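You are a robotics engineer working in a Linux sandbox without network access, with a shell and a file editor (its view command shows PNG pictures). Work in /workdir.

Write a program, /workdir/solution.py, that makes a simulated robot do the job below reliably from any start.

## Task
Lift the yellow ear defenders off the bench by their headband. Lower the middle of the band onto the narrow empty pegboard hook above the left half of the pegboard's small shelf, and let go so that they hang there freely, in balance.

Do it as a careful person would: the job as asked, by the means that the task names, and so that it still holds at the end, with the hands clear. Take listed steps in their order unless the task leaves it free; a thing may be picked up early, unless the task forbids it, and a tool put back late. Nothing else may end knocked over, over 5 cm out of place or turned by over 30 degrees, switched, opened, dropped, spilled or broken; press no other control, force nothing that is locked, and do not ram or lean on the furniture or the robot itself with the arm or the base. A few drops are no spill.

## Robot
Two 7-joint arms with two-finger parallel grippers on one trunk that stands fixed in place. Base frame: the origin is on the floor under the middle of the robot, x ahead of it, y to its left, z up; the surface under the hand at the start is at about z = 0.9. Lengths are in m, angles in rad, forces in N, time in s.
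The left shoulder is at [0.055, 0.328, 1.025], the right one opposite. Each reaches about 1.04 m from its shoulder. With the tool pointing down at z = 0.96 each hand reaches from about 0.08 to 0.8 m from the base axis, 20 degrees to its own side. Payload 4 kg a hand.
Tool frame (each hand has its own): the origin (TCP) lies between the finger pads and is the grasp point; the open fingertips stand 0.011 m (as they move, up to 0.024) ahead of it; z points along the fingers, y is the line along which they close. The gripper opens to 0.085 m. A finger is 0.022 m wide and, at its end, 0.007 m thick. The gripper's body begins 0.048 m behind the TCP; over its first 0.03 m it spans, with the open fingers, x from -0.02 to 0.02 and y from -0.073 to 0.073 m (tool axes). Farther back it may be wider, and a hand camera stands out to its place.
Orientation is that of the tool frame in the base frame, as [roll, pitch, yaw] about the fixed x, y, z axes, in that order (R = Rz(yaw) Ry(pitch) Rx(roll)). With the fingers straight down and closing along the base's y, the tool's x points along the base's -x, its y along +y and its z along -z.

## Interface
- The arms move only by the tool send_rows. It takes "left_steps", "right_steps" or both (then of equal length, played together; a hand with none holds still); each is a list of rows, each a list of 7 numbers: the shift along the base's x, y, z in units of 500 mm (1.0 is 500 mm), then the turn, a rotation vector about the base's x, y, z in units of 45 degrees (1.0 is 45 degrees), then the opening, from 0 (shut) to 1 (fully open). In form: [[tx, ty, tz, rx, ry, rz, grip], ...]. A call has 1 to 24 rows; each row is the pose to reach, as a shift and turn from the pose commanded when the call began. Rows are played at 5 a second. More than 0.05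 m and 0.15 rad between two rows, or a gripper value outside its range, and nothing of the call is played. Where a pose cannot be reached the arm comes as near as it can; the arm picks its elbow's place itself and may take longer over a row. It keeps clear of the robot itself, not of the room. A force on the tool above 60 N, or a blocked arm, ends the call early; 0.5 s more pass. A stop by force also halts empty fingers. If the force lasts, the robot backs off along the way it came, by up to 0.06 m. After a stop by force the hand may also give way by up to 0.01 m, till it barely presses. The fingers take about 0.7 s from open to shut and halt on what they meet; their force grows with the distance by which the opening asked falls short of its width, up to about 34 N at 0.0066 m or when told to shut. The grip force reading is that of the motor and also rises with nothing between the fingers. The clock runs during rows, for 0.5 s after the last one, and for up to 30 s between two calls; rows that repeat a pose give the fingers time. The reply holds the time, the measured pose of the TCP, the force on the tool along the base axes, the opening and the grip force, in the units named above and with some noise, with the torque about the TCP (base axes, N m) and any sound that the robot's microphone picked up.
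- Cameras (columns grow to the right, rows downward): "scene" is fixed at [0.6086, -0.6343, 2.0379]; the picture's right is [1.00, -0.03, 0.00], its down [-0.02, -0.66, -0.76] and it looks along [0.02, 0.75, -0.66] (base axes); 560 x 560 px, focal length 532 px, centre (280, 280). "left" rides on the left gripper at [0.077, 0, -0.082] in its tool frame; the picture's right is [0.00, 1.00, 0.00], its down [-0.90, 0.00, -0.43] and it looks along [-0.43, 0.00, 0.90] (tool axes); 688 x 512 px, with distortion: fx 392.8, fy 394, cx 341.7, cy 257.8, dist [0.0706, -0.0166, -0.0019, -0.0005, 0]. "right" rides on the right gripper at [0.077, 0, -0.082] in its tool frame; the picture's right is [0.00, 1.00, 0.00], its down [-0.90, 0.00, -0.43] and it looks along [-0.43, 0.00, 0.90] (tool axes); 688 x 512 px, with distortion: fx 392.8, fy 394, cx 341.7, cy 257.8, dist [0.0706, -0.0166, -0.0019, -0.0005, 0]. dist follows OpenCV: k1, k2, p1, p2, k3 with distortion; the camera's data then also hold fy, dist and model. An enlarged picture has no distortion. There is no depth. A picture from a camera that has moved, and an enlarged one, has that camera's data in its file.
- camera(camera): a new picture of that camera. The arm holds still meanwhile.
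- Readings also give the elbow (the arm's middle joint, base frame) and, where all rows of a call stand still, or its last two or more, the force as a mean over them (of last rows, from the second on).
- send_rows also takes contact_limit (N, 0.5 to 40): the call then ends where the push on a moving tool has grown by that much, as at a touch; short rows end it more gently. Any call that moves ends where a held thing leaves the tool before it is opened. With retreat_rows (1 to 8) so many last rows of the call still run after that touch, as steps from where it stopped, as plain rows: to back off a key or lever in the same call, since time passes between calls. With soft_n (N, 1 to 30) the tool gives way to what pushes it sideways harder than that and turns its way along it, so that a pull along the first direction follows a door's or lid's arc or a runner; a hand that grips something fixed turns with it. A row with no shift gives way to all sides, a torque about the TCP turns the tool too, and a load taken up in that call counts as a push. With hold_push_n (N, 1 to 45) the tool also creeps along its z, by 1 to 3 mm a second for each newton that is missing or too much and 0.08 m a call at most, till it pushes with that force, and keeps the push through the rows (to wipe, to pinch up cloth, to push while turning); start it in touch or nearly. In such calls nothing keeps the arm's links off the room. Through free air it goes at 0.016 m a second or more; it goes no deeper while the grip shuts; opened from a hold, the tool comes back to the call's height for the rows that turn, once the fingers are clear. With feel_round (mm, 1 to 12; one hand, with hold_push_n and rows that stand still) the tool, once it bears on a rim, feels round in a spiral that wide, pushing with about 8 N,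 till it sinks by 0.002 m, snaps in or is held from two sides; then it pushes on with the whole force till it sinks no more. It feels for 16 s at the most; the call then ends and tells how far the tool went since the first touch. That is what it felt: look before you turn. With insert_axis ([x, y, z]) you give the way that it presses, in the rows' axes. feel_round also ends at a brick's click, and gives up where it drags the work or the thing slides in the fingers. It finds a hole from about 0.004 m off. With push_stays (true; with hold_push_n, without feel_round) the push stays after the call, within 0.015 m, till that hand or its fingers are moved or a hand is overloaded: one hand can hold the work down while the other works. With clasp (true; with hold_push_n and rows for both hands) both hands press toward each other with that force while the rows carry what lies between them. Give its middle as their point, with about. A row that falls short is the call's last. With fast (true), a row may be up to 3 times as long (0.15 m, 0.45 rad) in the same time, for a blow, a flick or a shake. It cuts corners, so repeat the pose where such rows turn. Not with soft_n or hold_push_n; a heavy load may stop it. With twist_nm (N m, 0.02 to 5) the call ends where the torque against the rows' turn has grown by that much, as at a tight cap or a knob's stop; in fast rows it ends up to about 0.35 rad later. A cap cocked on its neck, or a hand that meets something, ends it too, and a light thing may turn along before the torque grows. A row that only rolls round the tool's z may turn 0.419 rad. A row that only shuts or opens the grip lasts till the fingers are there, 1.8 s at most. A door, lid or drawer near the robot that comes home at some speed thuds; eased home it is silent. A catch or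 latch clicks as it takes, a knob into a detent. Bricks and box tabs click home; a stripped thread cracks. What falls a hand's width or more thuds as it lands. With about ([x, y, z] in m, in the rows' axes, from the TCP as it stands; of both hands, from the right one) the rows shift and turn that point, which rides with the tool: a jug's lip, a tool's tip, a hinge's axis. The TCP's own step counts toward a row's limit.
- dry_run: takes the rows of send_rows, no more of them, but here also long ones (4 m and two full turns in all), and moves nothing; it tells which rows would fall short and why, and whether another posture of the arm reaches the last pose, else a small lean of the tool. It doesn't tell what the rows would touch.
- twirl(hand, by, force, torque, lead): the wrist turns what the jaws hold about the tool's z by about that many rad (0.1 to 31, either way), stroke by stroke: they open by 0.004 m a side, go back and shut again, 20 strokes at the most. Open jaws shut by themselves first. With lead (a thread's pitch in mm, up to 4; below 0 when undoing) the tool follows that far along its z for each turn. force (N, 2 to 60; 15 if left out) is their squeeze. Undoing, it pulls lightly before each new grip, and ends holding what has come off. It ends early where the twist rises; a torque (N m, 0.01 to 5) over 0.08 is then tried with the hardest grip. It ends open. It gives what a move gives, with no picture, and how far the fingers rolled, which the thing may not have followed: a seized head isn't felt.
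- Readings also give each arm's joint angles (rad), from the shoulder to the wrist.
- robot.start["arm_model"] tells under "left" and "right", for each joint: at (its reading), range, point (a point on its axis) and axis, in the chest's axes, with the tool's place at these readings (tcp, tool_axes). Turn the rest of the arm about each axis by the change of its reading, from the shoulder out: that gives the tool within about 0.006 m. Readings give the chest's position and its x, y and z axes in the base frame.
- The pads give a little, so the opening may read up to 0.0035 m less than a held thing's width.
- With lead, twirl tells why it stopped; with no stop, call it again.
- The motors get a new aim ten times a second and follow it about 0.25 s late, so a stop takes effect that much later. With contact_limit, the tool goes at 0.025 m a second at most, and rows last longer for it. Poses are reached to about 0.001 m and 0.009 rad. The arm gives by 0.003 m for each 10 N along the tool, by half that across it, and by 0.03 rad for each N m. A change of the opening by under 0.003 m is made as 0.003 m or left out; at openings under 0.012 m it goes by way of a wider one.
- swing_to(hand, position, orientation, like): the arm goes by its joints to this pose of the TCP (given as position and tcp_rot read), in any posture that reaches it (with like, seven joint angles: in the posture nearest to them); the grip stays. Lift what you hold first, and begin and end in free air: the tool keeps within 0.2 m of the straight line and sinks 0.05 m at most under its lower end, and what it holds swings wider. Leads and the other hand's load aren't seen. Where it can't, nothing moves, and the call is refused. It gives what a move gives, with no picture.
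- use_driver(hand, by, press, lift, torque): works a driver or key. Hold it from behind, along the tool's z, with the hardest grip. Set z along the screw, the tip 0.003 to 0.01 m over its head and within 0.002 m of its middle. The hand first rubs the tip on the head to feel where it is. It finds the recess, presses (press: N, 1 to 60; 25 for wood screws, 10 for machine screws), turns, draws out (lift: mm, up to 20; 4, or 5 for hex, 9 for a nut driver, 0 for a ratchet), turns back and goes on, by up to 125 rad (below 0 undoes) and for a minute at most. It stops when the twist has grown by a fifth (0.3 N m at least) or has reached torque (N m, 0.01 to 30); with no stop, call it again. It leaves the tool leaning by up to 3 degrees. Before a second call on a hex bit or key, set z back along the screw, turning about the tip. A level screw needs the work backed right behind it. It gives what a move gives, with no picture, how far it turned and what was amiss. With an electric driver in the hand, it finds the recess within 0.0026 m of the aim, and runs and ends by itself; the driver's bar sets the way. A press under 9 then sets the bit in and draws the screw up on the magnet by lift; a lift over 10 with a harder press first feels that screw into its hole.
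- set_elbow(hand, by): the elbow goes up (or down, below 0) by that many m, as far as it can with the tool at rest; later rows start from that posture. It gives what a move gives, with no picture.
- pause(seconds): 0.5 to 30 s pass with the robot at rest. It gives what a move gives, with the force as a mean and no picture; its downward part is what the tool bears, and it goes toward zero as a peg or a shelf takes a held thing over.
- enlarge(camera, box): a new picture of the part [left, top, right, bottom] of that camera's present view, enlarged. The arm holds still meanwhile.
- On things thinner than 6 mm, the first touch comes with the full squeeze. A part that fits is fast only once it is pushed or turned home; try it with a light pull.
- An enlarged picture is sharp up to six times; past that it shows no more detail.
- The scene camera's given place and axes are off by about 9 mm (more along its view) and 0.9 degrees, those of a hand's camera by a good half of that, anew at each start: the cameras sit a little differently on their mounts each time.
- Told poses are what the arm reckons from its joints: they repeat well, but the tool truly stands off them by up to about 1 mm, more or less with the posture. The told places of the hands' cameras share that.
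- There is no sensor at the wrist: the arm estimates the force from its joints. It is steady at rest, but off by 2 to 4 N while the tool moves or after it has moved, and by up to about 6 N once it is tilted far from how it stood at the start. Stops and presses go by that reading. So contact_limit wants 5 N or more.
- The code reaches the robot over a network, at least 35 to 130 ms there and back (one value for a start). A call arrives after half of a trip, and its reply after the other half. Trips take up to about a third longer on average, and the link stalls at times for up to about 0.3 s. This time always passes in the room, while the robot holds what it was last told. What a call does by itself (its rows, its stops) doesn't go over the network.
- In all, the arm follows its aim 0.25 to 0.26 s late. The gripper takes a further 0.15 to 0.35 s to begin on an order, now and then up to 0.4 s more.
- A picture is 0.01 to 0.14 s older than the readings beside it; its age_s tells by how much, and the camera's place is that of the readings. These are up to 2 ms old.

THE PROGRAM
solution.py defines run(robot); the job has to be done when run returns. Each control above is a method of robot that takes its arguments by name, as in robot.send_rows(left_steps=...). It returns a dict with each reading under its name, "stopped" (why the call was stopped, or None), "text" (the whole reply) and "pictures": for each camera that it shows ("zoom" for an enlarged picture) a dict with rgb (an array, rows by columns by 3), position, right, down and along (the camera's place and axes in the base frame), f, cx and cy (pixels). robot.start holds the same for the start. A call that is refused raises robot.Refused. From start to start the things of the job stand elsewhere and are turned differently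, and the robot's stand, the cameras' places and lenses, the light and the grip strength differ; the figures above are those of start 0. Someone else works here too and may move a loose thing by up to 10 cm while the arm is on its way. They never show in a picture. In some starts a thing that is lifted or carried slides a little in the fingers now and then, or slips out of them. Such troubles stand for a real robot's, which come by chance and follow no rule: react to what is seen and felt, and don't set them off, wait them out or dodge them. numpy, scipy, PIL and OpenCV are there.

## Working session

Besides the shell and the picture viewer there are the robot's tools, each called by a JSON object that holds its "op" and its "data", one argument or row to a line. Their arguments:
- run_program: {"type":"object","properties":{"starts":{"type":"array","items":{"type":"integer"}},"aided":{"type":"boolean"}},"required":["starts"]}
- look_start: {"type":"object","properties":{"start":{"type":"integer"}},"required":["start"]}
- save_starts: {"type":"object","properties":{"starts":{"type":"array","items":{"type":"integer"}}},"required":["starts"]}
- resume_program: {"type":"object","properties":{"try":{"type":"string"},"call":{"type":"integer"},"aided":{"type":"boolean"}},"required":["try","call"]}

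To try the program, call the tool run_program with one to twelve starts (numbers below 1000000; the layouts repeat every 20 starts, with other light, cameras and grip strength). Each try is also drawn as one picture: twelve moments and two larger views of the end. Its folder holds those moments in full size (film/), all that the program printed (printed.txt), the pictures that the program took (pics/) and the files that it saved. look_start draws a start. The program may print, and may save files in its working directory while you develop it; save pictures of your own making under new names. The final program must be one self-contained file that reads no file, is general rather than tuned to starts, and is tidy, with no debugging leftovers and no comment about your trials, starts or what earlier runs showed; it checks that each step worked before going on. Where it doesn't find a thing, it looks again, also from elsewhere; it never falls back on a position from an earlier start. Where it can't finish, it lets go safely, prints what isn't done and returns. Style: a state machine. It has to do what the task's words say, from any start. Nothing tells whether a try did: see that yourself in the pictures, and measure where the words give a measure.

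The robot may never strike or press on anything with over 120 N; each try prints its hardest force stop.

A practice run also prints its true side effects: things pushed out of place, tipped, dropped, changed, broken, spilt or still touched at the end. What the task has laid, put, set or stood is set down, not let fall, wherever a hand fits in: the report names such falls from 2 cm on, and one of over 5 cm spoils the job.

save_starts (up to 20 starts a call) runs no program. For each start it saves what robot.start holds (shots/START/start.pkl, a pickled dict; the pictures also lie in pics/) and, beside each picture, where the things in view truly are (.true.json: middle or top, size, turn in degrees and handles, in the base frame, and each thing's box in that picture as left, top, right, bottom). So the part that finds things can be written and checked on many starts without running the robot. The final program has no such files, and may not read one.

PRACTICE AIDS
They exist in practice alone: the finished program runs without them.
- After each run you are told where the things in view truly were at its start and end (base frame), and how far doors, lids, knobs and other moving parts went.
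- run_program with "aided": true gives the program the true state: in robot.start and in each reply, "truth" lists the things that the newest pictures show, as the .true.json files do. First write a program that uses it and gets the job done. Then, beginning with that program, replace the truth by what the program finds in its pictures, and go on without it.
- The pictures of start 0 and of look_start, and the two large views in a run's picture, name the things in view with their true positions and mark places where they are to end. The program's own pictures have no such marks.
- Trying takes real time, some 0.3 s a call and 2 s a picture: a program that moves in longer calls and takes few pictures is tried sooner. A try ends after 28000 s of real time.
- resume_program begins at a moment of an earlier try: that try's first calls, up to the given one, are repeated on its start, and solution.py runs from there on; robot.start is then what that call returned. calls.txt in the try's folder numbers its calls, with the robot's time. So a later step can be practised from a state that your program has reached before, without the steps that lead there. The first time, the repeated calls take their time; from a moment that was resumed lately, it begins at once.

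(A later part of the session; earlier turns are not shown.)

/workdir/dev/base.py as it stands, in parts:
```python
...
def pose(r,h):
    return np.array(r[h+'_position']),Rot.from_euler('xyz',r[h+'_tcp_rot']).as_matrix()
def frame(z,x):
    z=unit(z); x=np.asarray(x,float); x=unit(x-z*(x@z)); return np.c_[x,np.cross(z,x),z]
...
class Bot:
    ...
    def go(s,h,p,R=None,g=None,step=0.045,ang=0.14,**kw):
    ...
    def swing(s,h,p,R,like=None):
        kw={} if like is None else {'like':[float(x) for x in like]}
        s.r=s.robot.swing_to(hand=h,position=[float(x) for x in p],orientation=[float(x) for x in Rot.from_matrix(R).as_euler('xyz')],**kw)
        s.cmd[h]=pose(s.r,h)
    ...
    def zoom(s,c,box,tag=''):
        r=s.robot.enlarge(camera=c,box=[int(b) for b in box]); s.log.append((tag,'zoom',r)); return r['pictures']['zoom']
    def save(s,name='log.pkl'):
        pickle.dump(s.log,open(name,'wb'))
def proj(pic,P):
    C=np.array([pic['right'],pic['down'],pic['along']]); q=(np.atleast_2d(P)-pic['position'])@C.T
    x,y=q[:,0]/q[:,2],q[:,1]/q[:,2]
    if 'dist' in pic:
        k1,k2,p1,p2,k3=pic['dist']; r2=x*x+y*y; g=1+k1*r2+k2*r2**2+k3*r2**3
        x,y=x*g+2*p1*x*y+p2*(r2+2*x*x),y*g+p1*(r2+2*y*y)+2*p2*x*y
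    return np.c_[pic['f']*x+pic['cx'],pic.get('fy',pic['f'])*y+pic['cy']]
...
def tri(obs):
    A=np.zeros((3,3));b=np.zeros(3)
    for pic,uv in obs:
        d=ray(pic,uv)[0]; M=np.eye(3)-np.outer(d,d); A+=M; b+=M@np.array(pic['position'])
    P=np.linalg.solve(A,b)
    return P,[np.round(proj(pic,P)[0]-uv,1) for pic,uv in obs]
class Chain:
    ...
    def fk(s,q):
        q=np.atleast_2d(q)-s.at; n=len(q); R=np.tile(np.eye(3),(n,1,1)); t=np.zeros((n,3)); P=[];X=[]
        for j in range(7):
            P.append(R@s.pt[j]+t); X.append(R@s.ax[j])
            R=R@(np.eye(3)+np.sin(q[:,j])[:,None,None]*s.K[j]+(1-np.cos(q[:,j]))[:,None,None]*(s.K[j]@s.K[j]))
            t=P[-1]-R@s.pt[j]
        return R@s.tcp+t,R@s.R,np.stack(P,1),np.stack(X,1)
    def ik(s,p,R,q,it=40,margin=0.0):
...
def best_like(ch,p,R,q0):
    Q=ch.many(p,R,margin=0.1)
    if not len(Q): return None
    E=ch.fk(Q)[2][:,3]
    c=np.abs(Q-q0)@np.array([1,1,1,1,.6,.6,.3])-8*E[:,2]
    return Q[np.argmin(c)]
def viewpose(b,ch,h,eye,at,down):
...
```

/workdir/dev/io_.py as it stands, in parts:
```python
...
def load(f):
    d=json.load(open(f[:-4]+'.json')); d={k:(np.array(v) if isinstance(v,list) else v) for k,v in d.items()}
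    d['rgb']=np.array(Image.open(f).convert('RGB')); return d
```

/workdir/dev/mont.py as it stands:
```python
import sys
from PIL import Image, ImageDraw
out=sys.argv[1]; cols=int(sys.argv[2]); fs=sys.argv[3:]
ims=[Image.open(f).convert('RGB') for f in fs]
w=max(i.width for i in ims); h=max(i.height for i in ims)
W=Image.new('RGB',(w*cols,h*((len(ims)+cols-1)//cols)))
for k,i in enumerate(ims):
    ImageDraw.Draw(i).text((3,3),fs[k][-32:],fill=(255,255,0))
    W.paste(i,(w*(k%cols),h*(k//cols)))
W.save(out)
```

View /workdir/m0.png

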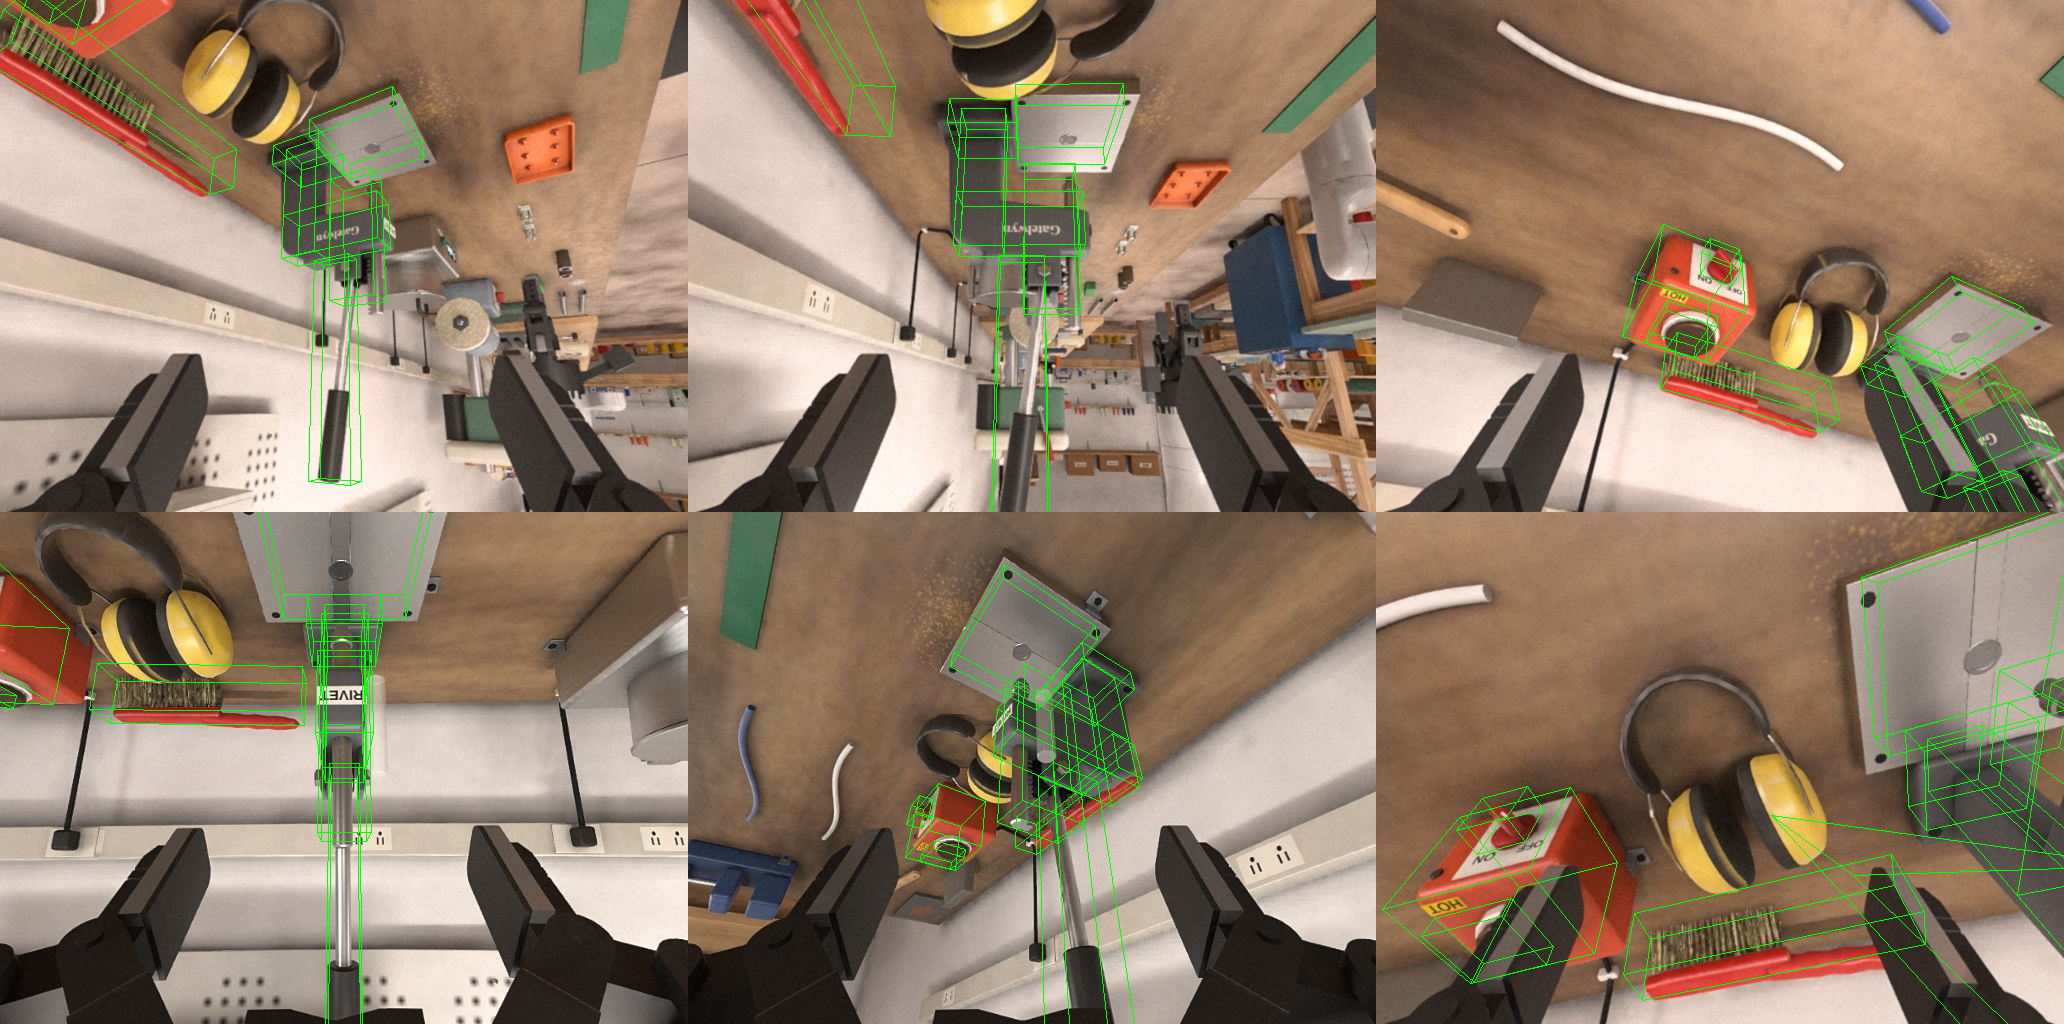

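```bash
cd /workdir/dev && cat > t3.py <<'EOF'
from base import *; from io_ import *
P='../runs/003_start0/pics/'
a,b,c,d=[load(P+n+'_zoom.png') for n in ('004','007','011','014')]
R=Rot.from_euler('z',102,degrees=True).as_matrix(); C=np.array([0.587,-0.041,0.941])
for n,o in [('Lj',[(a,(247,285)),(b,(220,297)),(c,(224,312)),(d,(254,302))]),('Lt',[(a,(303,441)),(b,(280,441)),(d,(314,449))]),
 ('Rj',[(a,(466,186)),(b,(447,185)),(c,(477,227)),(d,(465,184))]),('Rt',[(a,(529,324)),(b,(529,335)),(c,(515,345)),(d,(527,316))])]:
    X,e=tri(o); print(n,(X-C)@R,e)
# orthophoto on the plane of the band's upper edge
ims=[]
for p in (a,b,c,d):
    xs=np.arange(-0.08,0.08,0.0004); ys=np.arange(0.11,-0.11,-0.0004); X,Y=np.meshgrid(xs,ys)
    Z=-0.024+0.0165-(Y-0.09)*np.tan(np.radians(10))
    u=proj(p,np.c_[X.ravel(),Y.ravel(),Z.ravel()]@R.T+C).reshape(*X.shape,2).astype(np.float32)
    im=cv2.remap(p['rgb'],u[...,0],u[...,1],cv2.INTER_LINEAR)
    im[25::50]=(0,255,0); im[:,::50]=(0,255,0); ims.append(im)
Image.fromarray(np.hstack(ims)).save('../m0.png')
EOF
python3 t3.py
```

```text
Lj [-0.0507  0.0167  0.0056] [array([ 0. , -0.6]), array([-1.4,  1.4]), array([ 1.3, -1.4]), array([0.1, 0.5])]
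Lt [-0.0549 -0.0411  0.0353] [array([-0.5, -0.9]), array([0.3, 0.5]), array([0.1, 0.4])]
Rj [0.0539 0.018  0.0068] [array([-0.6, -0.7]), array([0.7, 0.5]), array([0.1, 0.5]), array([-0. , -0.1])]
Rt [ 0.0572 -0.0404  0.0363] [array([-0. , -0.7]), array([1.5, 0.7]), array([-1.8,  0.2]), array([ 0.6, -0.6])]
```

View /workdir/m0.png

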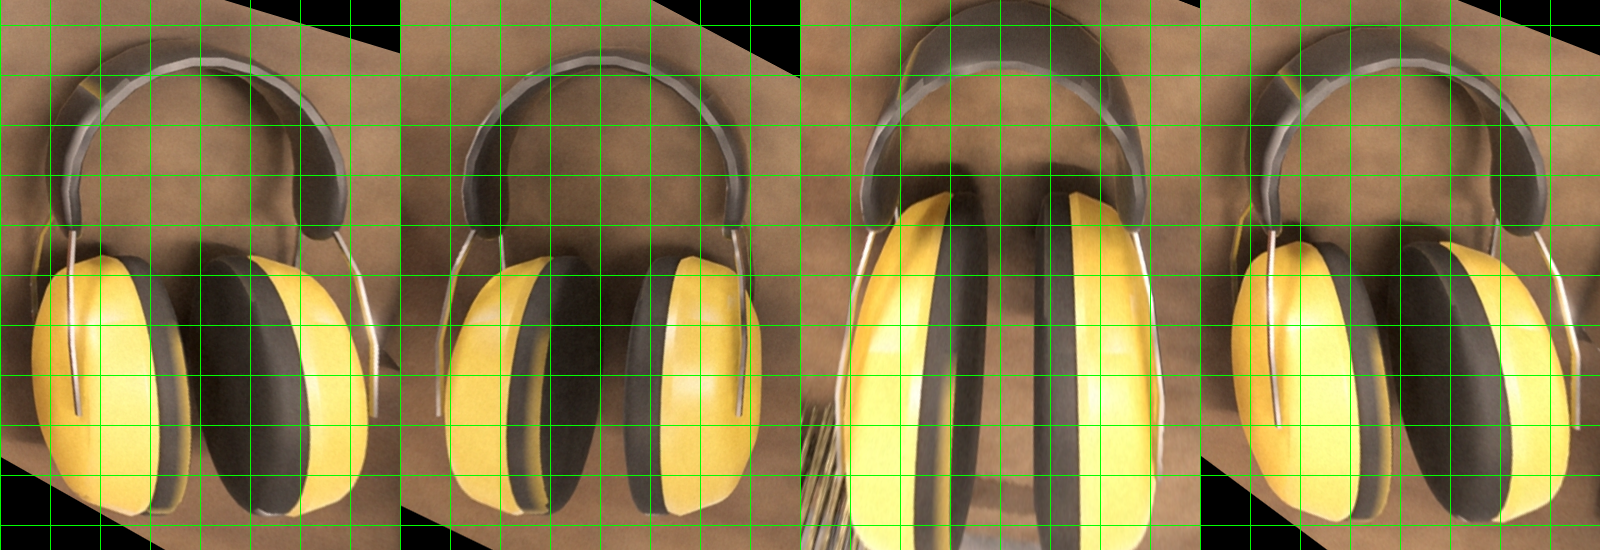

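```bash
cd /workdir && cat > dev/phys.py <<'EOF'
def truth(r,name='ear'):
    for t in r.get('truth',[]):
        if name in t['name']: return t
def body(t):
    Rz=Rot.from_euler('z',t['yaw'],degrees=True).as_matrix(); R=Rz@Rot.from_euler('x',-10,degrees=True).as_matrix()
    return np.array(t['handles'][0])-0.054*R[:,1],R
def grasp(phi,b,up=0.008):
    f,bb=np.radians([phi,b]); t=np.array([np.cos(f),np.sin(f),0]); n=np.array([0,0,1.])
    R=frame(-n*np.cos(bb)+t*np.sin(bb),t)
    return 0.054*np.array([-np.sin(f),np.cos(f),0])-up*R[:,2],R
def track(ch,q,poses):
    out=[]
    for p,R in poses:
        Q,ok=ch.ik(p,R,q,margin=0.05)
        q=Q[0]; out.append(q)
        if not ok[0]: print('track fails',p)
    return out
def show(b,tag):
    r=b.r; print(tag,'t',r['t'],'p',r['left_position'],'F',r['left_contact_force'],'M',r['left_moment'],'o',r['left_opening'],r['left_gripper_force'],'q',r['left_joint angles'],r['stopped'],[l for l in r['text'].split('\n') if ':' not in l or 'sound' in l or 'heard' in l])
def tell(b,cam='scene'):
    b.pic(cam); t=truth(b.log[-1][2]); print('   truth',t)
    if t:
        p,R=pose(b.r,'left'); print('   in tool: centre',(t['centre']-p)@R,'handle',(t['handles'][0]-p)@R)
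def swingq(b,ch,h,q):
    q0=np.array(b.r[h+'_joint angles']); n=int(np.ceil(np.abs(q-q0).max()/0.8))
    for k in range(1,n+1):
        qq=q0+(q-q0)*k/n; p,R,_,_=ch.fk(qq); b.swing(h,p[0],R[0],qq)
def run(robot):
    b=Bot(robot); L=Chain(robot.start,'left'); Rr=Chain(robot.start,'right')
    H=np.array(truth(robot.start,'hook')['top']); po,Ro=body(truth(robot.start)); gp,gR=grasp(55,20)
    p,R=po+Ro@gp,Ro@gR; print('grasp',p,R)
    pre=p-0.10*R[:,2]+[0,0,0.03]
    q=best_like(L,pre,R,np.array(b.r['left_joint angles'])); print(q)
    b.go('left',[0.37,0.2,1.15]); swingq(b,L,'left',q); b.go('left',pre,R,g=0.5); show(b,'pre'); b.pic('left','pre')
    b.go('left',p-0.04*R[:,2],R); b.go('left',p,R,step=0.015); show(b,'at'); b.pic('left','at')
    b.go('left',p,R,g=0.0); show(b,'closed'); tell(b,'left')
    b.go('left',p+[0,0,0.10],R,step=0.015); show(b,'lifted'); tell(b,'left')
    b.r=robot.pause(seconds=2); show(b,'pause'); tell(b,'left')
    RH=np.array([[0,-1,0],[0,0,1],[-1,0,0]],float).T
    Rh=RH@gR; ph=H+[-0.002,0,-0.051]+RH@gp
    b.go('left',[0.42,0.0,1.15],R,step=0.025); show(b,'moved'); tell(b,'left')
    mid=np.array([0.55,-0.02,1.52])
    q=best_like(L,mid,Rh,np.array([-2.3,-0.5,-2.0,1.5,0.5,0.5,0.0])); print(q)
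    q1=best_like(L,np.array([0.42,0.0,1.35]),Rh,q); print(q1)
    swingq(b,L,'left',q1); show(b,'upright'); tell(b,'left')
    swingq(b,L,'left',q); show(b,'mid'); tell(b,'left')
    E=mid-RH@gp+[0,0,-0.04]
    for eye in ([0.30,-0.18,1.42],[0.55,-0.30,1.47],[0.45,-0.22,1.32],[0.4,-0.25,1.58]):
        if viewpose(b,Rr,'right',eye,E,[0,0,-1]):
            pic=b.pic('right','held'); u=proj(pic,E)[0]; w=0.115*393/np.linalg.norm(E-eye)
            b.zoom('right',[u[0]-w,u[1]-w,u[0]+w,u[1]+w],'held')
    viewpose(b,Rr,'right',[0.62,-0.2,1.52],H-[0,0,0.05],[0,0,-1])
    b.go('left',ph+[-0.10,0,0.025],Rh,step=0.02); show(b,'front'); tell(b,'left'); b.pic('right')
    b.go('left',ph+[0,0,0.025],Rh,step=0.01); show(b,'over'); tell(b,'left'); b.pic('right')
    for dz in (0.006,0.003,0.001,-0.001,-0.003):
        b.go('left',ph+[0,0,dz],Rh,step=0.005); b.r=robot.pause(seconds=0.6); show(b,'dz %g'%dz)
    tell(b,'left'); b.pic('right')
    b.go('left',ph+[0,0,dz],Rh,g=0.35); show(b,'open'); tell(b,'left')
    b.go('left',ph+[0,0,dz]-0.08*Rh[:,2],Rh,step=0.01); show(b,'back'); tell(b,'left')
    b.r=robot.pause(seconds=3);tell(b,'left'); b.pic('right')
    b.save()
EOF
cat dev/base.py dev/phys.py > solution.py; cd dev; python3 -c "
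exec(open('../solution.py').read())
st=pickle.load(open('../shots/0/start.pkl','rb')); L=Chain(st,'left')
po,Ro=body({'yaw':102,'handles':[[0.499,-0.06,0.917]]}); gp,gR=grasp(55,20)
p,R=po+Ro@gp,Ro@gR; print(p,R); pre=p-0.10*R[:,2]+[0,0,0.03]
q=best_like(L,pre,R,np.array(st['left_joint angles'])); print(q, L.fk(q)[2][0,[3,5]])
q=track(L,q,[(p,R),(p+[0,0,.1],R),(np.array([0.42,0,1.15]),R)]); print(np.array(q)); q0=q[-1]
RH=np.array([[0,-1,0],[0,0,1],[-1,0,0]],float).T;Rh=RH@gR
q=best_like(L,np.array([0.55,-0.02,1.52]),Rh,np.array([-2.3,-0.5,-2.0,1.5,0.5,0.5,0.0])); print(q)
q1=best_like(L,np.array([0.42,0.0,1.35]),Rh,q); print(q1)
for a,b in ((q0,q1),(q1,q)):
  p,R,P,_=L.fk(np.linspace(a,b,8)); print(np.c_[p,R[:,:,2],(R@gR.T)[:,:,1],P[:,3]].round(2))
"

```

```text
[ 0.5316 -0.0999  0.9288] [[-0.9116  0.3822 -0.1511]
 [ 0.3573  0.9187  0.1684]
 [ 0.2032  0.0996 -0.9741]]Traceback (most recent call last):
  File "<string>", line 6, in <module>
    q=best_like(L,pre,R,np.array(st['left_joint angles'])); print(q, L.fk(q)[2][0,[3,5]])
                                                                     ~~~~^^^
  File "<string>", line 73, in fk
TypeError: unsupported operand type(s) for -: 'NoneType' and 'float'
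```

```bash
cd /workdir/dev; python3 -c "
exec(open('../solution.py').read())
st=pickle.load(open('../shots/11/start.pkl','rb')); L=Chain(st,'left')
po,Ro=body({'yaw':-84,'handles':[[0.593, -0.051, 0.917]]}); gp,gR=grasp(55,20)
p,R=po+Ro@gp,Ro@gR; print(p,R); pre=p-0.10*R[:,2]+[0,0,0.03]
qs=np.array(st['left_joint angles'])
q=best_like(L,pre,R,qs); qp=q; print(q, L.fk(q)[2][0,[3,5]])
q=track(L,q,[(p,R),(p+[0,0,.1],R),(np.array([0.42,0,1.15]),R)]); print(np.array(q)); q0=q[-1]
RH=np.array([[0,-1,0],[0,0,1],[-1,0,0]],float).T;Rh=RH@gR
q=best_like(L,np.array([0.55,-0.02,1.52]),Rh,np.array([-2.3,-0.5,-2.0,1.5,0.5,0.5,0.0])); print(q)
q1=best_like(L,np.array([0.42,0.0,1.35]),Rh,q); print(q1)
for a,b in ((qs,qp),(q0,q1),(q1,q)):
  p,R,P,_=L.fk(np.linspace(a,b,8)); print(np.c_[p,R[:,:,2],(R@gR.T)[:,:,1],P[:,3]].round(2))
"

```

```text
[ 0.5648 -0.0079  0.9288] [[ 0.8693 -0.4761  0.1326]
 [-0.4506 -0.8737 -0.1833]
 [ 0.2032  0.0996 -0.9741]]
[-2.1524 -0.6932 -2.0665  1.132  -0.7736  1.4767  0.4262] [[0.1975 0.0936 1.3449]
 [0.5106 0.0674 1.3576]]
[[-2.1439 -0.835  -2.1409  1.3186 -0.8895  1.2185  0.536 ]
 [-2.168  -0.7504 -2.0962  1.1133 -0.8049  1.4385  0.414 ]
 [-1.7607 -0.4435 -1.9207  1.229  -0.5632  1.5567  0.2106]]
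[-1.294  -0.2047 -1.9792  1.4913  1.9448  0.559  -1.4218]
[-0.8166 -0.1586 -1.9408  2.1106  2.0955  1.1738 -1.7799]
[[ 0.37  0.34  1.13  0.   -0.   -1.   -0.77 -0.57 -0.28  0.08  0.22  1.43]
 [ 0.41  0.3   1.13  0.06  0.01 -1.   -0.94 -0.12 -0.33  0.09  0.2   1.42]
 [ 0.44  0.25  1.13  0.1   0.01 -0.99 -0.85  0.37 -0.37  0.11  0.17  1.41]
 [ 0.47  0.21  1.13  0.14 -0.01 -0.99 -0.54  0.76 -0.36  0.12  0.15  1.4 ]
 [ 0.5   0.16  1.12  0.16 -0.04 -0.99 -0.08  0.94 -0.33  0.14  0.14  1.39]
 [ 0.52  0.11  1.1   0.16 -0.08 -0.98  0.41  0.87 -0.28  0.16  0.12  1.38]
 [ 0.54  0.06  1.08  0.15 -0.13 -0.98  0.8   0.56 -0.23  0.18  0.11  1.36]
 [ 0.55  0.01  1.06  0.13 -0.18 -0.97  0.98  0.1  -0.17  0.2   0.09  1.34]]
[[ 0.42 -0.    1.15  0.13 -0.18 -0.97  0.98  0.1  -0.17  0.08  0.14  1.4 ]
 [ 0.41  0.09  1.13  0.19  0.14 -0.97  0.93  0.36 -0.06  0.06  0.16  1.41]
 [ 0.41  0.17  1.14  0.3   0.42 -0.86  0.85  0.49  0.21  0.03  0.18  1.42]
 [ 0.42  0.22  1.17  0.47  0.6  -0.65  0.73  0.45  0.51  0.02  0.2   1.42]
 [ 0.45  0.23  1.23  0.67  0.64 -0.38  0.57  0.3   0.77  0.    0.22  1.43]
 [ 0.47  0.19  1.29  0.86  0.5  -0.1   0.36  0.13  0.93 -0.    0.24  1.43]
 [ 0.47  0.11  1.33  0.97  0.2   0.14  0.14  0.02  0.99 -0.    0.27  1.44]
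 [ 0.42 -0.    1.35  0.94 -0.2   0.28 -0.    0.    1.    0.    0.29  1.44]]
[[ 0.42 -0.    1.35  0.94 -0.2   0.28 -0.    0.    1.    0.    0.29  1.44]
 [ 0.44 -0.01  1.37  0.95 -0.18  0.26  0.02  0.01  1.    0.    0.28  1.44]
 [ 0.46 -0.01  1.38  0.95 -0.17  0.25  0.04  0.01  1.    0.    0.27  1.44]
 [ 0.49 -0.01  1.41  0.96 -0.16  0.24  0.05  0.02  1.    0.01  0.27  1.44]
 [ 0.5  -0.02  1.43  0.96 -0.16  0.24  0.05  0.02  1.    0.01  0.26  1.44]
 [ 0.52 -0.02  1.46  0.95 -0.17  0.25  0.04  0.02  1.    0.01  0.26  1.44]
 [ 0.54 -0.02  1.49  0.95 -0.18  0.26  0.02  0.01  1.    0.02  0.25  1.44]
 [ 0.55 -0.02  1.52  0.94 -0.2   0.28  0.   -0.    1.    0.02  0.25  1.44]]
```

```bash
cd /workdir; sed -i 's/\[0.42,0.0,1.15\]/[0.37,0.0,1.15]/; s/\[0.42,0.0,1.35\]/[0.38,0.0,1.35]/; s/b.go(.left.,\[0.37,0.2,1.15\])/b.go("left",[0.37,0.05,1.15])/' dev/phys.py; cat dev/base.py dev/phys.py > solution.py
```

```text
(no output)
```

{"op": "run_program", "data": {
  "starts": [11],
  "aided": true
}}

```text
start 11: the program ran to its end; ended at 82 s after 57 calls; force stops 0; side effects: none; picture: runs/004_start11/film.png
truly, at the start (base frame, m): ear defenders middle [0.504, -0.06, 0.941], turned -84.0 degrees; bottom second west pegboard hook top [0.828, 0.064, 1.603], turned -90.0 degrees; copper rivet middle [0.351, 0.322, 0.908], turned 90.0 degrees; copper rivet middle [0.35, 0.361, 0.908], turned 90.0 degrees; parts tray middle [0.33, 0.32, 0.909], turned -90.0 degrees; copper rivet middle [0.351, 0.28, 0.908], turned 90.0 degrees; rope length middle [0.43, -0.32, 0.905]; copper rivet middle [0.309, 0.318, 0.908], turned 90.0 degrees; copper rivet middle [0.309, 0.361, 0.908], turned 90.0 degrees; copper rivet middle [0.308, 0.281, 0.908],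 turned 90.0 degrees; rope length middle [0.29, -0.32, 0.905]; rivet press ram middle [0.55, 0.16, 1.079], slid to -0.0 (shut 0.0, open 0.066); rope end sealer power switch middle [0.57, -0.212, 0.945], turned to -0.0 degrees (shut 0.0, open 90.0); salt-crusted hinge middle [0.37, 0.54, 0.914], turned -90.0 degrees; rivet press lever middle [0.605, 0.16, 1.263], turned to -0.0 degrees (shut 0.0, open 76.0); leather strap middle [0.347, 0.07, 0.902], turned -92.0 degrees
truly, at the end (base frame, m): ear defenders middle [0.817, 0.066, 1.516], turned -89.0 degrees; bottom second west pegboard hook top [0.828, 0.064, 1.603], turned -90.0 degrees; adjustable spanner middle [0.864, 0.139, 1.707], turned -175.0 degrees; spanner middle [0.86, 0.319, 1.722], turned 168.0 degrees; cross screwdriver middle [0.831, -0.165, 1.51], turned -42.0 degrees; rivet press lever middle [0.605, 0.16, 1.263], turned to -0.0 degrees (shut 0.0, open 76.0); ratchet middle [0.863, -0.241, 1.713], turned -180.0 degrees
truly, parts that move: rivet press ram slides from 0 (shut) to 66 (open) mm: -0 at the start, -0 to -0 on the way, -0 at the end; rope end sealer power switch turns from 0 (shut) to 90 (open) degrees: -0 at the start, -0 to -0 on the way, -0 at the end; rivet press lever turns from 0 (shut) to 76 (open) degrees: -0 at the start, -0 to -0 on the way, -0 at the end; frame bench fourth drawer slides from 0 (shut) to 320 (open) mm: 0 at the start, 0 to 0 on the way, 0 at the end; bench vice jaw slides from -20 (shut) to 31 (open) mm: -0 at the start, -0 to -0 on the way, -0 at the end
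7, 0.623, 2.272, -0.206, -2.037] None []
   truth {'name': 'ear defenders', 'centre': [0.819, 0.061, 1.543], 'size': [0.126, 0.191, 0.082], 'yaw': -89.0, 'tilt': 100, 'foot_top_z': [1.437, 1.648], 'handles': [[0.827, 0.068, 1.635]]}
   in tool: centre [-0.0212  0.0756 -0.0077] handle [0.0432 0.0171 0.0239]
dz 0.006 t 65.5 p [0.8183, 0.1102, 1.5861] F [0.4, -1.6, -4.7] M [0.17, -0.4, 0.29] o 0.012 34.9 q [-2.658, -0.511, -2.653, 0.738, 2.229, -0.105, -1.857] None []
dz 0.003 t 67.5 p [0.8182, 0.1097, 1.5835] F [-0.5, -1.3, -4.3] M [0.14, -0.36, 0.28] o 0.012 34.0 q [-2.665, -0.506, -2.683, 0.752, 2.225, -0.089, -1.834] None []
dz 0.001 t 69.7 p [0.8181, 0.11, 1.5811] F [-1.8, -1.3, -2.5] M [0.08, -0.03, 0.24] o 0.012 34.8 q [-2.677, -0.499, -2.714, 0.764, 2.222, -0.073, -1.81] None []
dz -0.001 t 71.6 p [0.8184, 0.1101, 1.5799] F [-0.8, -1.4, -2.5] M [0.11, -0.08, 0.26] o 0.012 34.8 q [-2.683, -0.497, -2.731, 0.771, 2.222, -0.066, -1.798] None []
dz -0.003 t 73.7 p [0.8176, 0.1103, 1.5787] F [-0.2, -1.1, 2.0] M [-0.09, -0.03, 0.29] o 0.012 34.5 q [-2.693, -0.492, -2.763, 0.784, 2.22, -0.051, -1.78] None []
   truth {'name': 'ear defenders', 'centre': [0.818, 0.061, 1.517], 'size': [0.126, 0.191, 0.082], 'yaw': -89.0, 'tilt': 100, 'foot_top_z': [1.411, 1.623], 'handles': [[0.825, 0.068, 1.609]]}
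   in tool: centre [-0.0214  0.0757 -0.0072] handle [0.0435 0.0175 0.0237]
open t 75.5 p [0.8176, 0.1103, 1.5783] F [1.0, -0.2, -1.3] M [-0.02, -0.36, 0.11] o 0.0292 0.1 q [-2.69, -0.492, -2.754, 0.785, 2.217, -0.052, -1.785] None []
   truth {'name': 'ear defenders', 'centre': [0.817, 0.066, 1.516], 'size': [0.126, 0.191, 0.082], 'yaw': -89.0, 'tilt': 100, 'foot_top_z': [1.413, 1.62], 'handles': [[0.826, 0.07, 1.609]]}
   in tool: centre [-0.0244  0.0718 -0.0093] handle [0.0424 0.0157 0.0243]
back t 77.8 p [0.7427, 0.1262, 1.5555] F [-0.4, -2.3, 0.4] M [0.18, 0.01, 0.4] o 0.0292 0.1 q [-2.806, -0.251, -3.082, 1.197, 2.697, 0.171, -2.061] None []
   truth {'name': 'ear defenders', 'centre': [0.817, 0.066, 1.516], 'size': [0.126, 0.191, 0.082], 'yaw': -89.0, 'tilt': 100, 'foot_top_z': [1.413, 1.62], 'handles': [[0.826, 0.07, 1.609]]}
   in tool: centre [-0.0233  0.0718  0.0708] handle [0.0435 0.0154 0.1041]
   truth {'name': 'ear defenders', 'centre': [0.817, 0.066, 1.516], 'size': [0.126, 0.191, 0.082], 'yaw': -89.0, 'tilt': 100, 'foot_top_z': [1.413, 1.62], 'handles': [[0.826, 0.07, 1.609]]}
   in tool: centre [-0.0231  0.0713  0.0709] handle [0.0437 0.0148 0.104 ]
```

```bash
cd /workdir; grep -v "truth" runs/004_start11/printed.txt | cut -c1-230 | sed -n 4,30p; P=runs/004_start11/pics; ls $P/*.png | xargs -n1 basename | tr '\n' ' '
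```

```text
[-2.1524 -0.6932 -2.0665  1.132  -0.7736  1.4767  0.4262]
pre t 18.8 p [0.5516, 0.0106, 1.056] F [-1.2, -0.3, 2.3] M [0.05, -0.07, -0.02] o 0.0433 0.1 q [-2.142, -0.702, -2.039, 1.134, -0.791, 1.484, 0.435] None []
at t 21.2 p [0.5644, -0.0079, 0.9287] F [0.8, 0.5, 0.2] M [-0.2, 0.13, 0.15] o 0.0433 0.1 q [-2.128, -0.855, -2.091, 1.316, -0.927, 1.248, 0.552] None []
closed t 23.2 p [0.5644, -0.0079, 0.9299] F [-0.6, 0.1, 2.9] M [-0.19, -0.07, -0.05] o 0.0124 34.9 q [-2.129, -0.852, -2.093, 1.319, -0.93, 1.246, 0.559] None []
   in tool: centre [-0.0211  0.0757 -0.0077] handle [0.0433 0.0172 0.0242]
lifted t 25.3 p [0.5647, -0.0074, 1.0291] F [-0.6, -0.6, -0.9] M [0.25, -0.24, -0.1] o 0.012 34.8 q [-2.143, -0.773, -2.025, 1.115, -0.852, 1.464, 0.435] None []
   in tool: centre [-0.0214  0.076  -0.0074] handle [0.0436 0.0167 0.0242]
pause t 27.9 p [0.565, -0.0079, 1.0293] F [-1.0, -0.3, -1.7] M [0.18, -0.32, -0.08] o 0.012 35.1 q [-2.152, -0.773, -2.03, 1.11, -0.859, 1.471, 0.436] None []
   in tool: centre [-0.0218  0.0759 -0.0074] handle [0.0438 0.0172 0.0235]
moved t 30.8 p [0.3696, 0.0002, 1.15] F [-0.1, 0.8, -3.0] M [0.16, -0.31, -0.09] o 0.012 34.8 q [-1.508, -0.391, -1.768, 1.344, -0.522, 1.522, 0.15] None []
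   in tool: centre [-0.0214  0.0758 -0.0076] handle [0.0432 0.0175 0.0241]
[-1.294  -0.2047 -1.9792  1.4913  1.9448  0.559  -1.4218]
[-0.7069 -0.1116 -2.0114  2.1292  2.003   1.3207 -1.6836]
upright t 41.2 p [0.3799, -0.0007, 1.3501] F [1.7, -2.0, -3.2] M [0.16, -0.13, 0.18] o 0.012 34.9 q [-0.616, -0.133, -1.904, 2.126, 1.995, 1.29, -1.691] None []
   in tool: centre [-0.0212  0.076  -0.0073] handle [0.0434 0.0174 0.0234]
mid t 44.3 p [0.5502, -0.0206, 1.52] F [0.7, -1.1, -4.6] M [0.03, -0.36, 0.01] o 0.012 35.4 q [-1.246, -0.236, -1.892, 1.491, 1.939, 0.527, -1.452] None []
   in tool: centre [-0.0211  0.0761 -0.0073] handle [0.0433 0.0175 0.024 ]
no ik [0.3, -0.18, 1.42]
refused [0.55, -0.3, 1.47] it found no way there; nothing moved
refused [0.45, -0.22, 1.32] it found no way there; nothing moved
right [0.4, -0.25, 1.58] dt 12.4 like [-1.81 -0.38 -0.73  1.53 -1.9   1.89  1.24] got [-1.7  -0.35 -0.7   1.52 -1.84  1.82  1.26] err [ 0.0006 -0.0002 -0.0001] fk [-0.001   0.0001  0.0005] None
refused [0.62, -0.2, 1.52] it found no way there; nothing moved
front t 60.0 p [0.7178, 0.11, 1.6052] F [0.2, -1.9, -2.9] M [0.06, 0.02, 0.23] o 0.012 34.7 q [-2.36, -0.278, -2.478, 1.047, 2.283, -0.023, -1.824] None []
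   in tool: centre [-0.0225  0.075  -0.0066] handle [0.0423 0.0164 0.024 ]
over t 62.8 p [0.8192, 0.11, 1.6049] F [-0.5, -1.5, -2.6] M [0.0, 0.1, 0.17] o 0.012 34.4 q [-2.63, -0.555, -2.487, 0.623, 2.272, -0.206, -2.037] None []
   in tool: centre [-0.0212  0.0756 -0.0077] handle [0.0432 0.0171 0.0239]
dz 0.006 t 65.5 p [0.8183, 0.1102, 1.5861] F [0.4, -1.6, -4.7] M [0.17, -0.4, 0.29] o 0.012 34.9 q [-2.658, -0.511, -2.653, 0.738, 2.229, -0.105, -1.857] None []
000_left.png 000_right.png 000_scene.png 011_left.png 014_left.png 017_left.png 019_left.png 021_left.png 024_left.png 031_left.png 033_left.png 038_right.png 039_zoom.png 042_left.png 043_right.png 046_left.png 047_right.png 060_left.png 061_right.png 063_left.png 065_left.png 068_left.png 069_right.png 
```

```bash
cd /workdir; P=runs/004_start11/pics; python3 dev/mont.py m0.png 3 $P/011_left.png $P/014_left.png $P/019_left.png $P/039_zoom.png $P/042_left.png $P/046_left.png $P/060_left.png $P/068_left.png $P/069_right.png; python3 -c "
from PIL import Image
i=Image.open('m0.png'); i.resize((i.width*3//4,i.height*3//4),Image.LANCZOS).save('m0.png')"
```

```text
(no output)
```

View /workdir/m0.png

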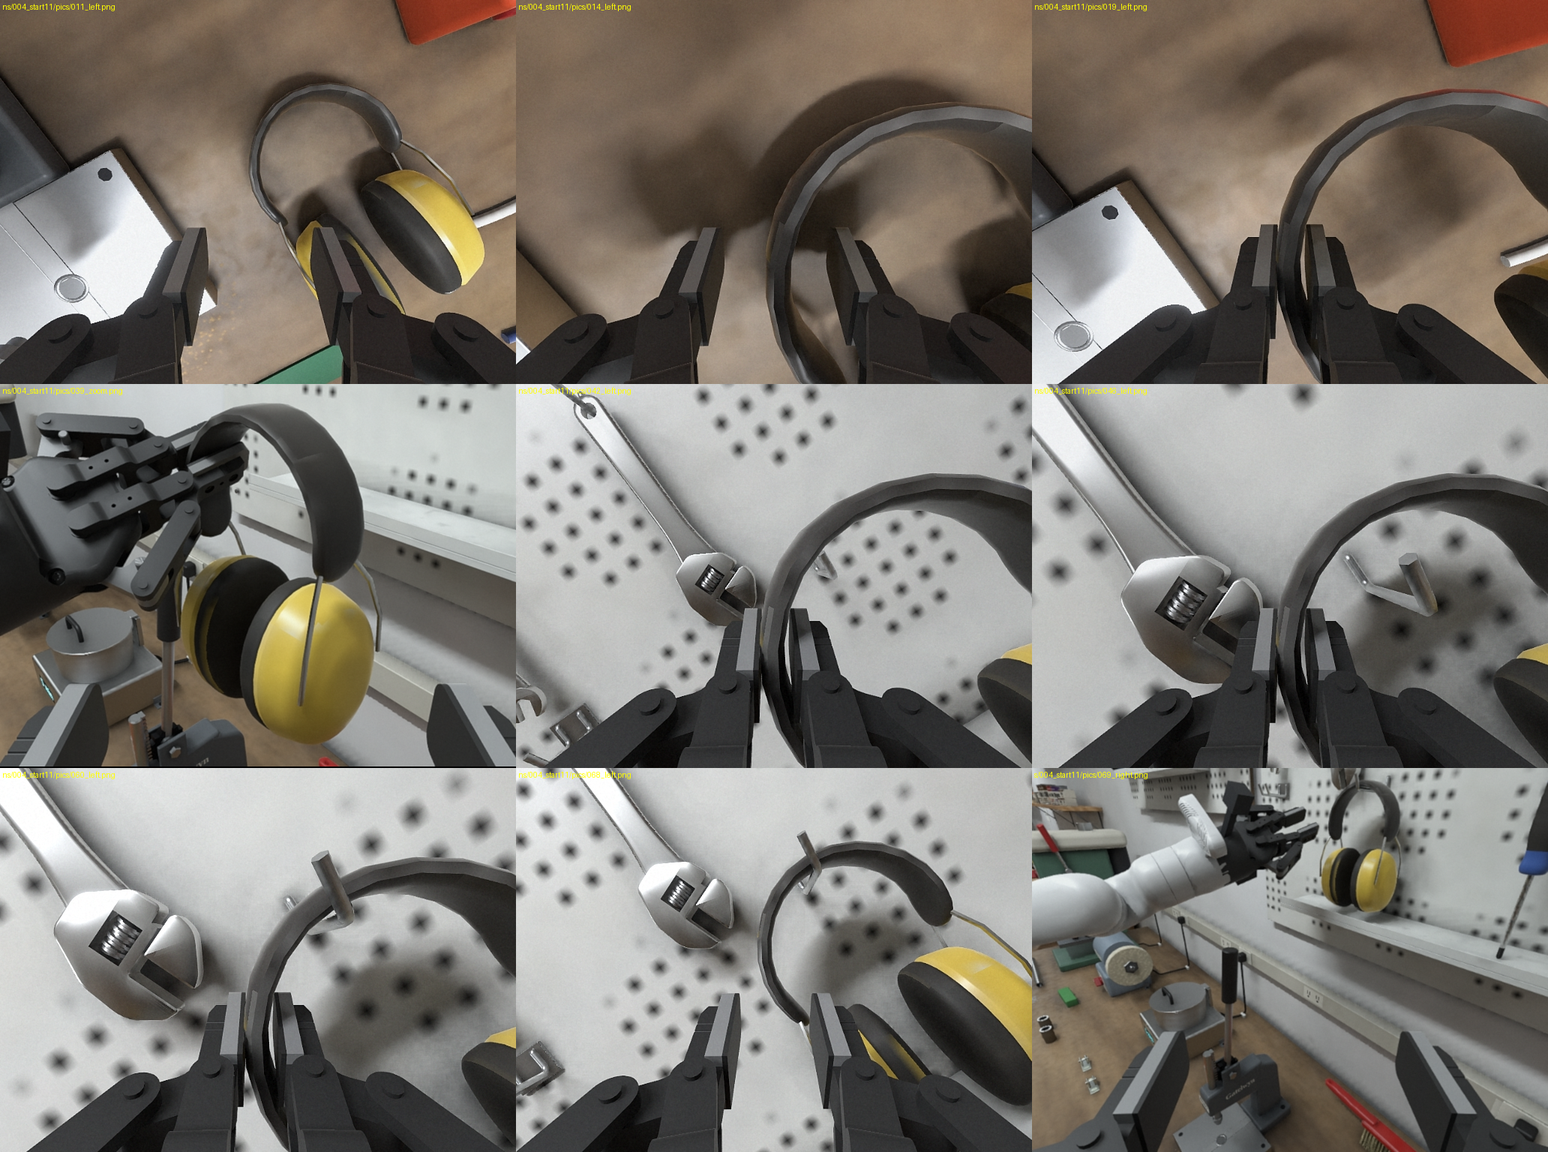

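```bash
cd /workdir/dev; cat > t4.py <<'EOF'
from base import *; from io_ import *
import glob
def f(px):
    l=np.log(np.median(px.reshape(-1,3),0)+4.); return '(%3d %5.2f %5.2f)'%(np.exp(l[1]),l[0]-l[1],l[1]-l[2])
for n in sorted(glob.glob('../runs/004_start11/pics/*left.png')):
    im=load(n)['rgb']; print(n[-12:],'all',f(im),'finger',f(im[470:500,60:110]), 'bright',f(im[im.min(2)>np.percentile(im.min(2),97)]))
for s in range(20):
    o=[]
    for c in ('left','right','scene'):
        p=load(f'../shots/{s}/pics/000_{c}.png'); im=p['rgb']
        if c=='left':
            u=proj(p,[0.49,0.2,0.93])[0].astype(int); o.append('L bench'+f(im[190:280,350:500])+' plate'+f(im[u[1]-5:u[1]+5,u[0]-25:u[0]]))
        if c=='right': o.append('R bench'+f(im[120:200,200:500]))
        if c=='scene':
            t=[t for t in json.load(open(f'../shots/{s}/pics/000_scene.true.json'))['things'] if 'ear' in t['name']][0]; b=t['box']; r=im[b[1]:b[3],b[0]:b[2]].reshape(-1,3); l=np.log(r+4.); y=(l[:,1]-l[:,2])-np.maximum(0,l[:,0]-l[:,1]-0.3)
            o.append('S yellow'+f(r[y>np.percentile(y,85)])+' bench'+f(r[(y>np.percentile(y,35))&(y<np.percentile(y,60))]))
    print(s,*o)
EOF
python3 t4.py
```

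```text
000_left.png all (125  0.15  0.19) finger ( 34  0.06  0.03) bright (170 -0.01  0.04)
011_left.png all (103  0.17  0.17) finger ( 41  0.02  0.01) bright (248 -0.01 -0.00)
014_left.png all ( 95  0.15  0.15) finger ( 36  0.01  0.03) bright (156  0.10  0.10)
017_left.png all ( 98  0.16  0.16) finger ( 48  0.06  0.02) bright (169  0.10  0.09)
019_left.png all ( 97  0.19  0.17) finger ( 49  0.06 -0.02) bright (244 -0.01 -0.01)
021_left.png all (108  0.18  0.17) finger ( 56  0.05 -0.02) bright (258  0.00  0.00)
024_left.png all (135  0.14  0.17) finger ( 54  0.09  0.02) bright (223 -0.01 -0.01)
031_left.png all (138  0.01  0.00) finger ( 64  0.00 -0.03) bright (217 -0.01 -0.00)
033_left.png all (171 -0.01  0.01) finger ( 66 -0.02 -0.01) bright (242 -0.01 -0.01)
042_left.png all (184 -0.01  0.01) finger ( 62 -0.02 -0.02) bright (231 -0.01 -0.00)
046_left.png all (144 -0.01  0.01) finger ( 57  0.00 -0.02) bright (240 -0.01 -0.00)
060_left.png all (156 -0.01  0.01) finger ( 64  0.00 -0.02) bright (258 -0.00  0.00)
063_left.png all (149 -0.01  0.02) finger ( 59 -0.02 -0.02) bright (253 -0.01 -0.00)
065_left.png all (175  0.01  0.03) finger ( 62 -0.02 -0.02) bright (231 -0.01 -0.00)
068_left.png all (184  0.01  0.03) finger ( 64 -0.02 -0.02) bright (240 -0.01 -0.01)
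0 L bench(128  0.22  0.25) plate(156  0.05  0.05) R bench(127  0.24  0.25) S yellow(118  0.22  0.84) bench( 69  0.17  0.21)
1 L bench(137  0.24  0.21) plate(146  0.09  0.01) R bench(142  0.18  0.13) S yellow(126  0.17  0.73) bench( 61  0.19  0.16)
2 L bench(119  0.18  0.19) plate(151  0.02  0.01) R bench(126  0.22  0.16) S yellow(149  0.17  0.78) bench( 61  0.19  0.20)
3 L bench(113  0.19  0.21) plate(133  0.03  0.01) R bench(164  0.15  0.15) S yellow(133  0.15  0.78) bench( 66  0.13  0.13)
4 L bench(132  0.19  0.28) plate(138  0.03  0.07) R bench(161  0.11  0.17) S yellow(129  0.18  0.82) bench( 79  0.17  0.20)
5 L bench(126  0.15  0.20) plate(138 -0.02 -0.01) R bench(141  0.12  0.13) S yellow(101  0.23  0.77) bench( 48  0.21  0.23)
6 L bench(129  0.20  0.24) plate(175  0.03  0.05) R bench(176  0.11  0.17) S yellow(133  0.18  0.82) bench( 66  0.19  0.23)
7 L bench(145  0.17  0.17) plate(139  0.01 -0.03) R bench(147  0.16  0.12) S yellow(138  0.17  0.60) bench( 74  0.20  0.14)
8 L bench(131  0.19  0.23) plate(206  0.02  0.04) R bench(126  0.19  0.20) S yellow(111  0.23  0.91) bench( 51  0.18  0.24)
9 L bench(138  0.17  0.21) plate(164  0.01  0.00) R bench(156  0.14  0.15) S yellow(155  0.17  0.79) bench( 74  0.21  0.18)
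10 L bench(117  0.21  0.18) plate(163  0.05  0.01) R bench(121  0.19  0.16) S yellow(126  0.30  0.93) bench( 46  0.28  0.22)
11 L bench(127  0.15  0.20) plate(142 -0.02 -0.01) R bench(130  0.12  0.17) S yellow(161  0.18  0.80) bench( 83  0.22  0.20)
12 L bench(138  0.17  0.20) plate(144  0.01 -0.01) R bench(147  0.11  0.11) S yellow(190  0.16  0.75) bench( 85  0.20  0.19)
13 L bench(136  0.20  0.21) plate(169  0.03  0.01) R bench(129  0.19  0.16) S yellow(136  0.20  0.79) bench( 77  0.16  0.12)
14 L bench(126  0.21  0.21) plate(146  0.04  0.00) R bench(152  0.16  0.16) S yellow(167  0.18  0.77) bench( 83  0.22  0.21)
15 L bench(127  0.18  0.20) plate(167  0.01 -0.01) R bench(126  0.17  0.14) S yellow(110  0.17  0.75) bench( 74  0.13  0.08)
16 L bench(138  0.14  0.13) plate(155  0.00 -0.03) R bench(149  0.17  0.12) S yellow(145  0.18  0.71) bench( 59  0.20  0.14)
17 L bench(121  0.17  0.21) plate(122  0.01  0.00) R bench(131  0.15  0.16) S yellow(152  0.14  0.80) bench( 76  0.17  0.19)
18 L bench(144  0.14  0.16) plate(156 -0.02 -0.04) R bench(152  0.11  0.10) S yellow(119  0.24  0.74) bench( 92  0.18  0.13)
19 L bench(152  0.17  0.22) plate(172  0.01  0.01) R bench(170  0.14  0.13) S yellow(183  0.13  0.74) bench(101  0.15  0.16)
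```

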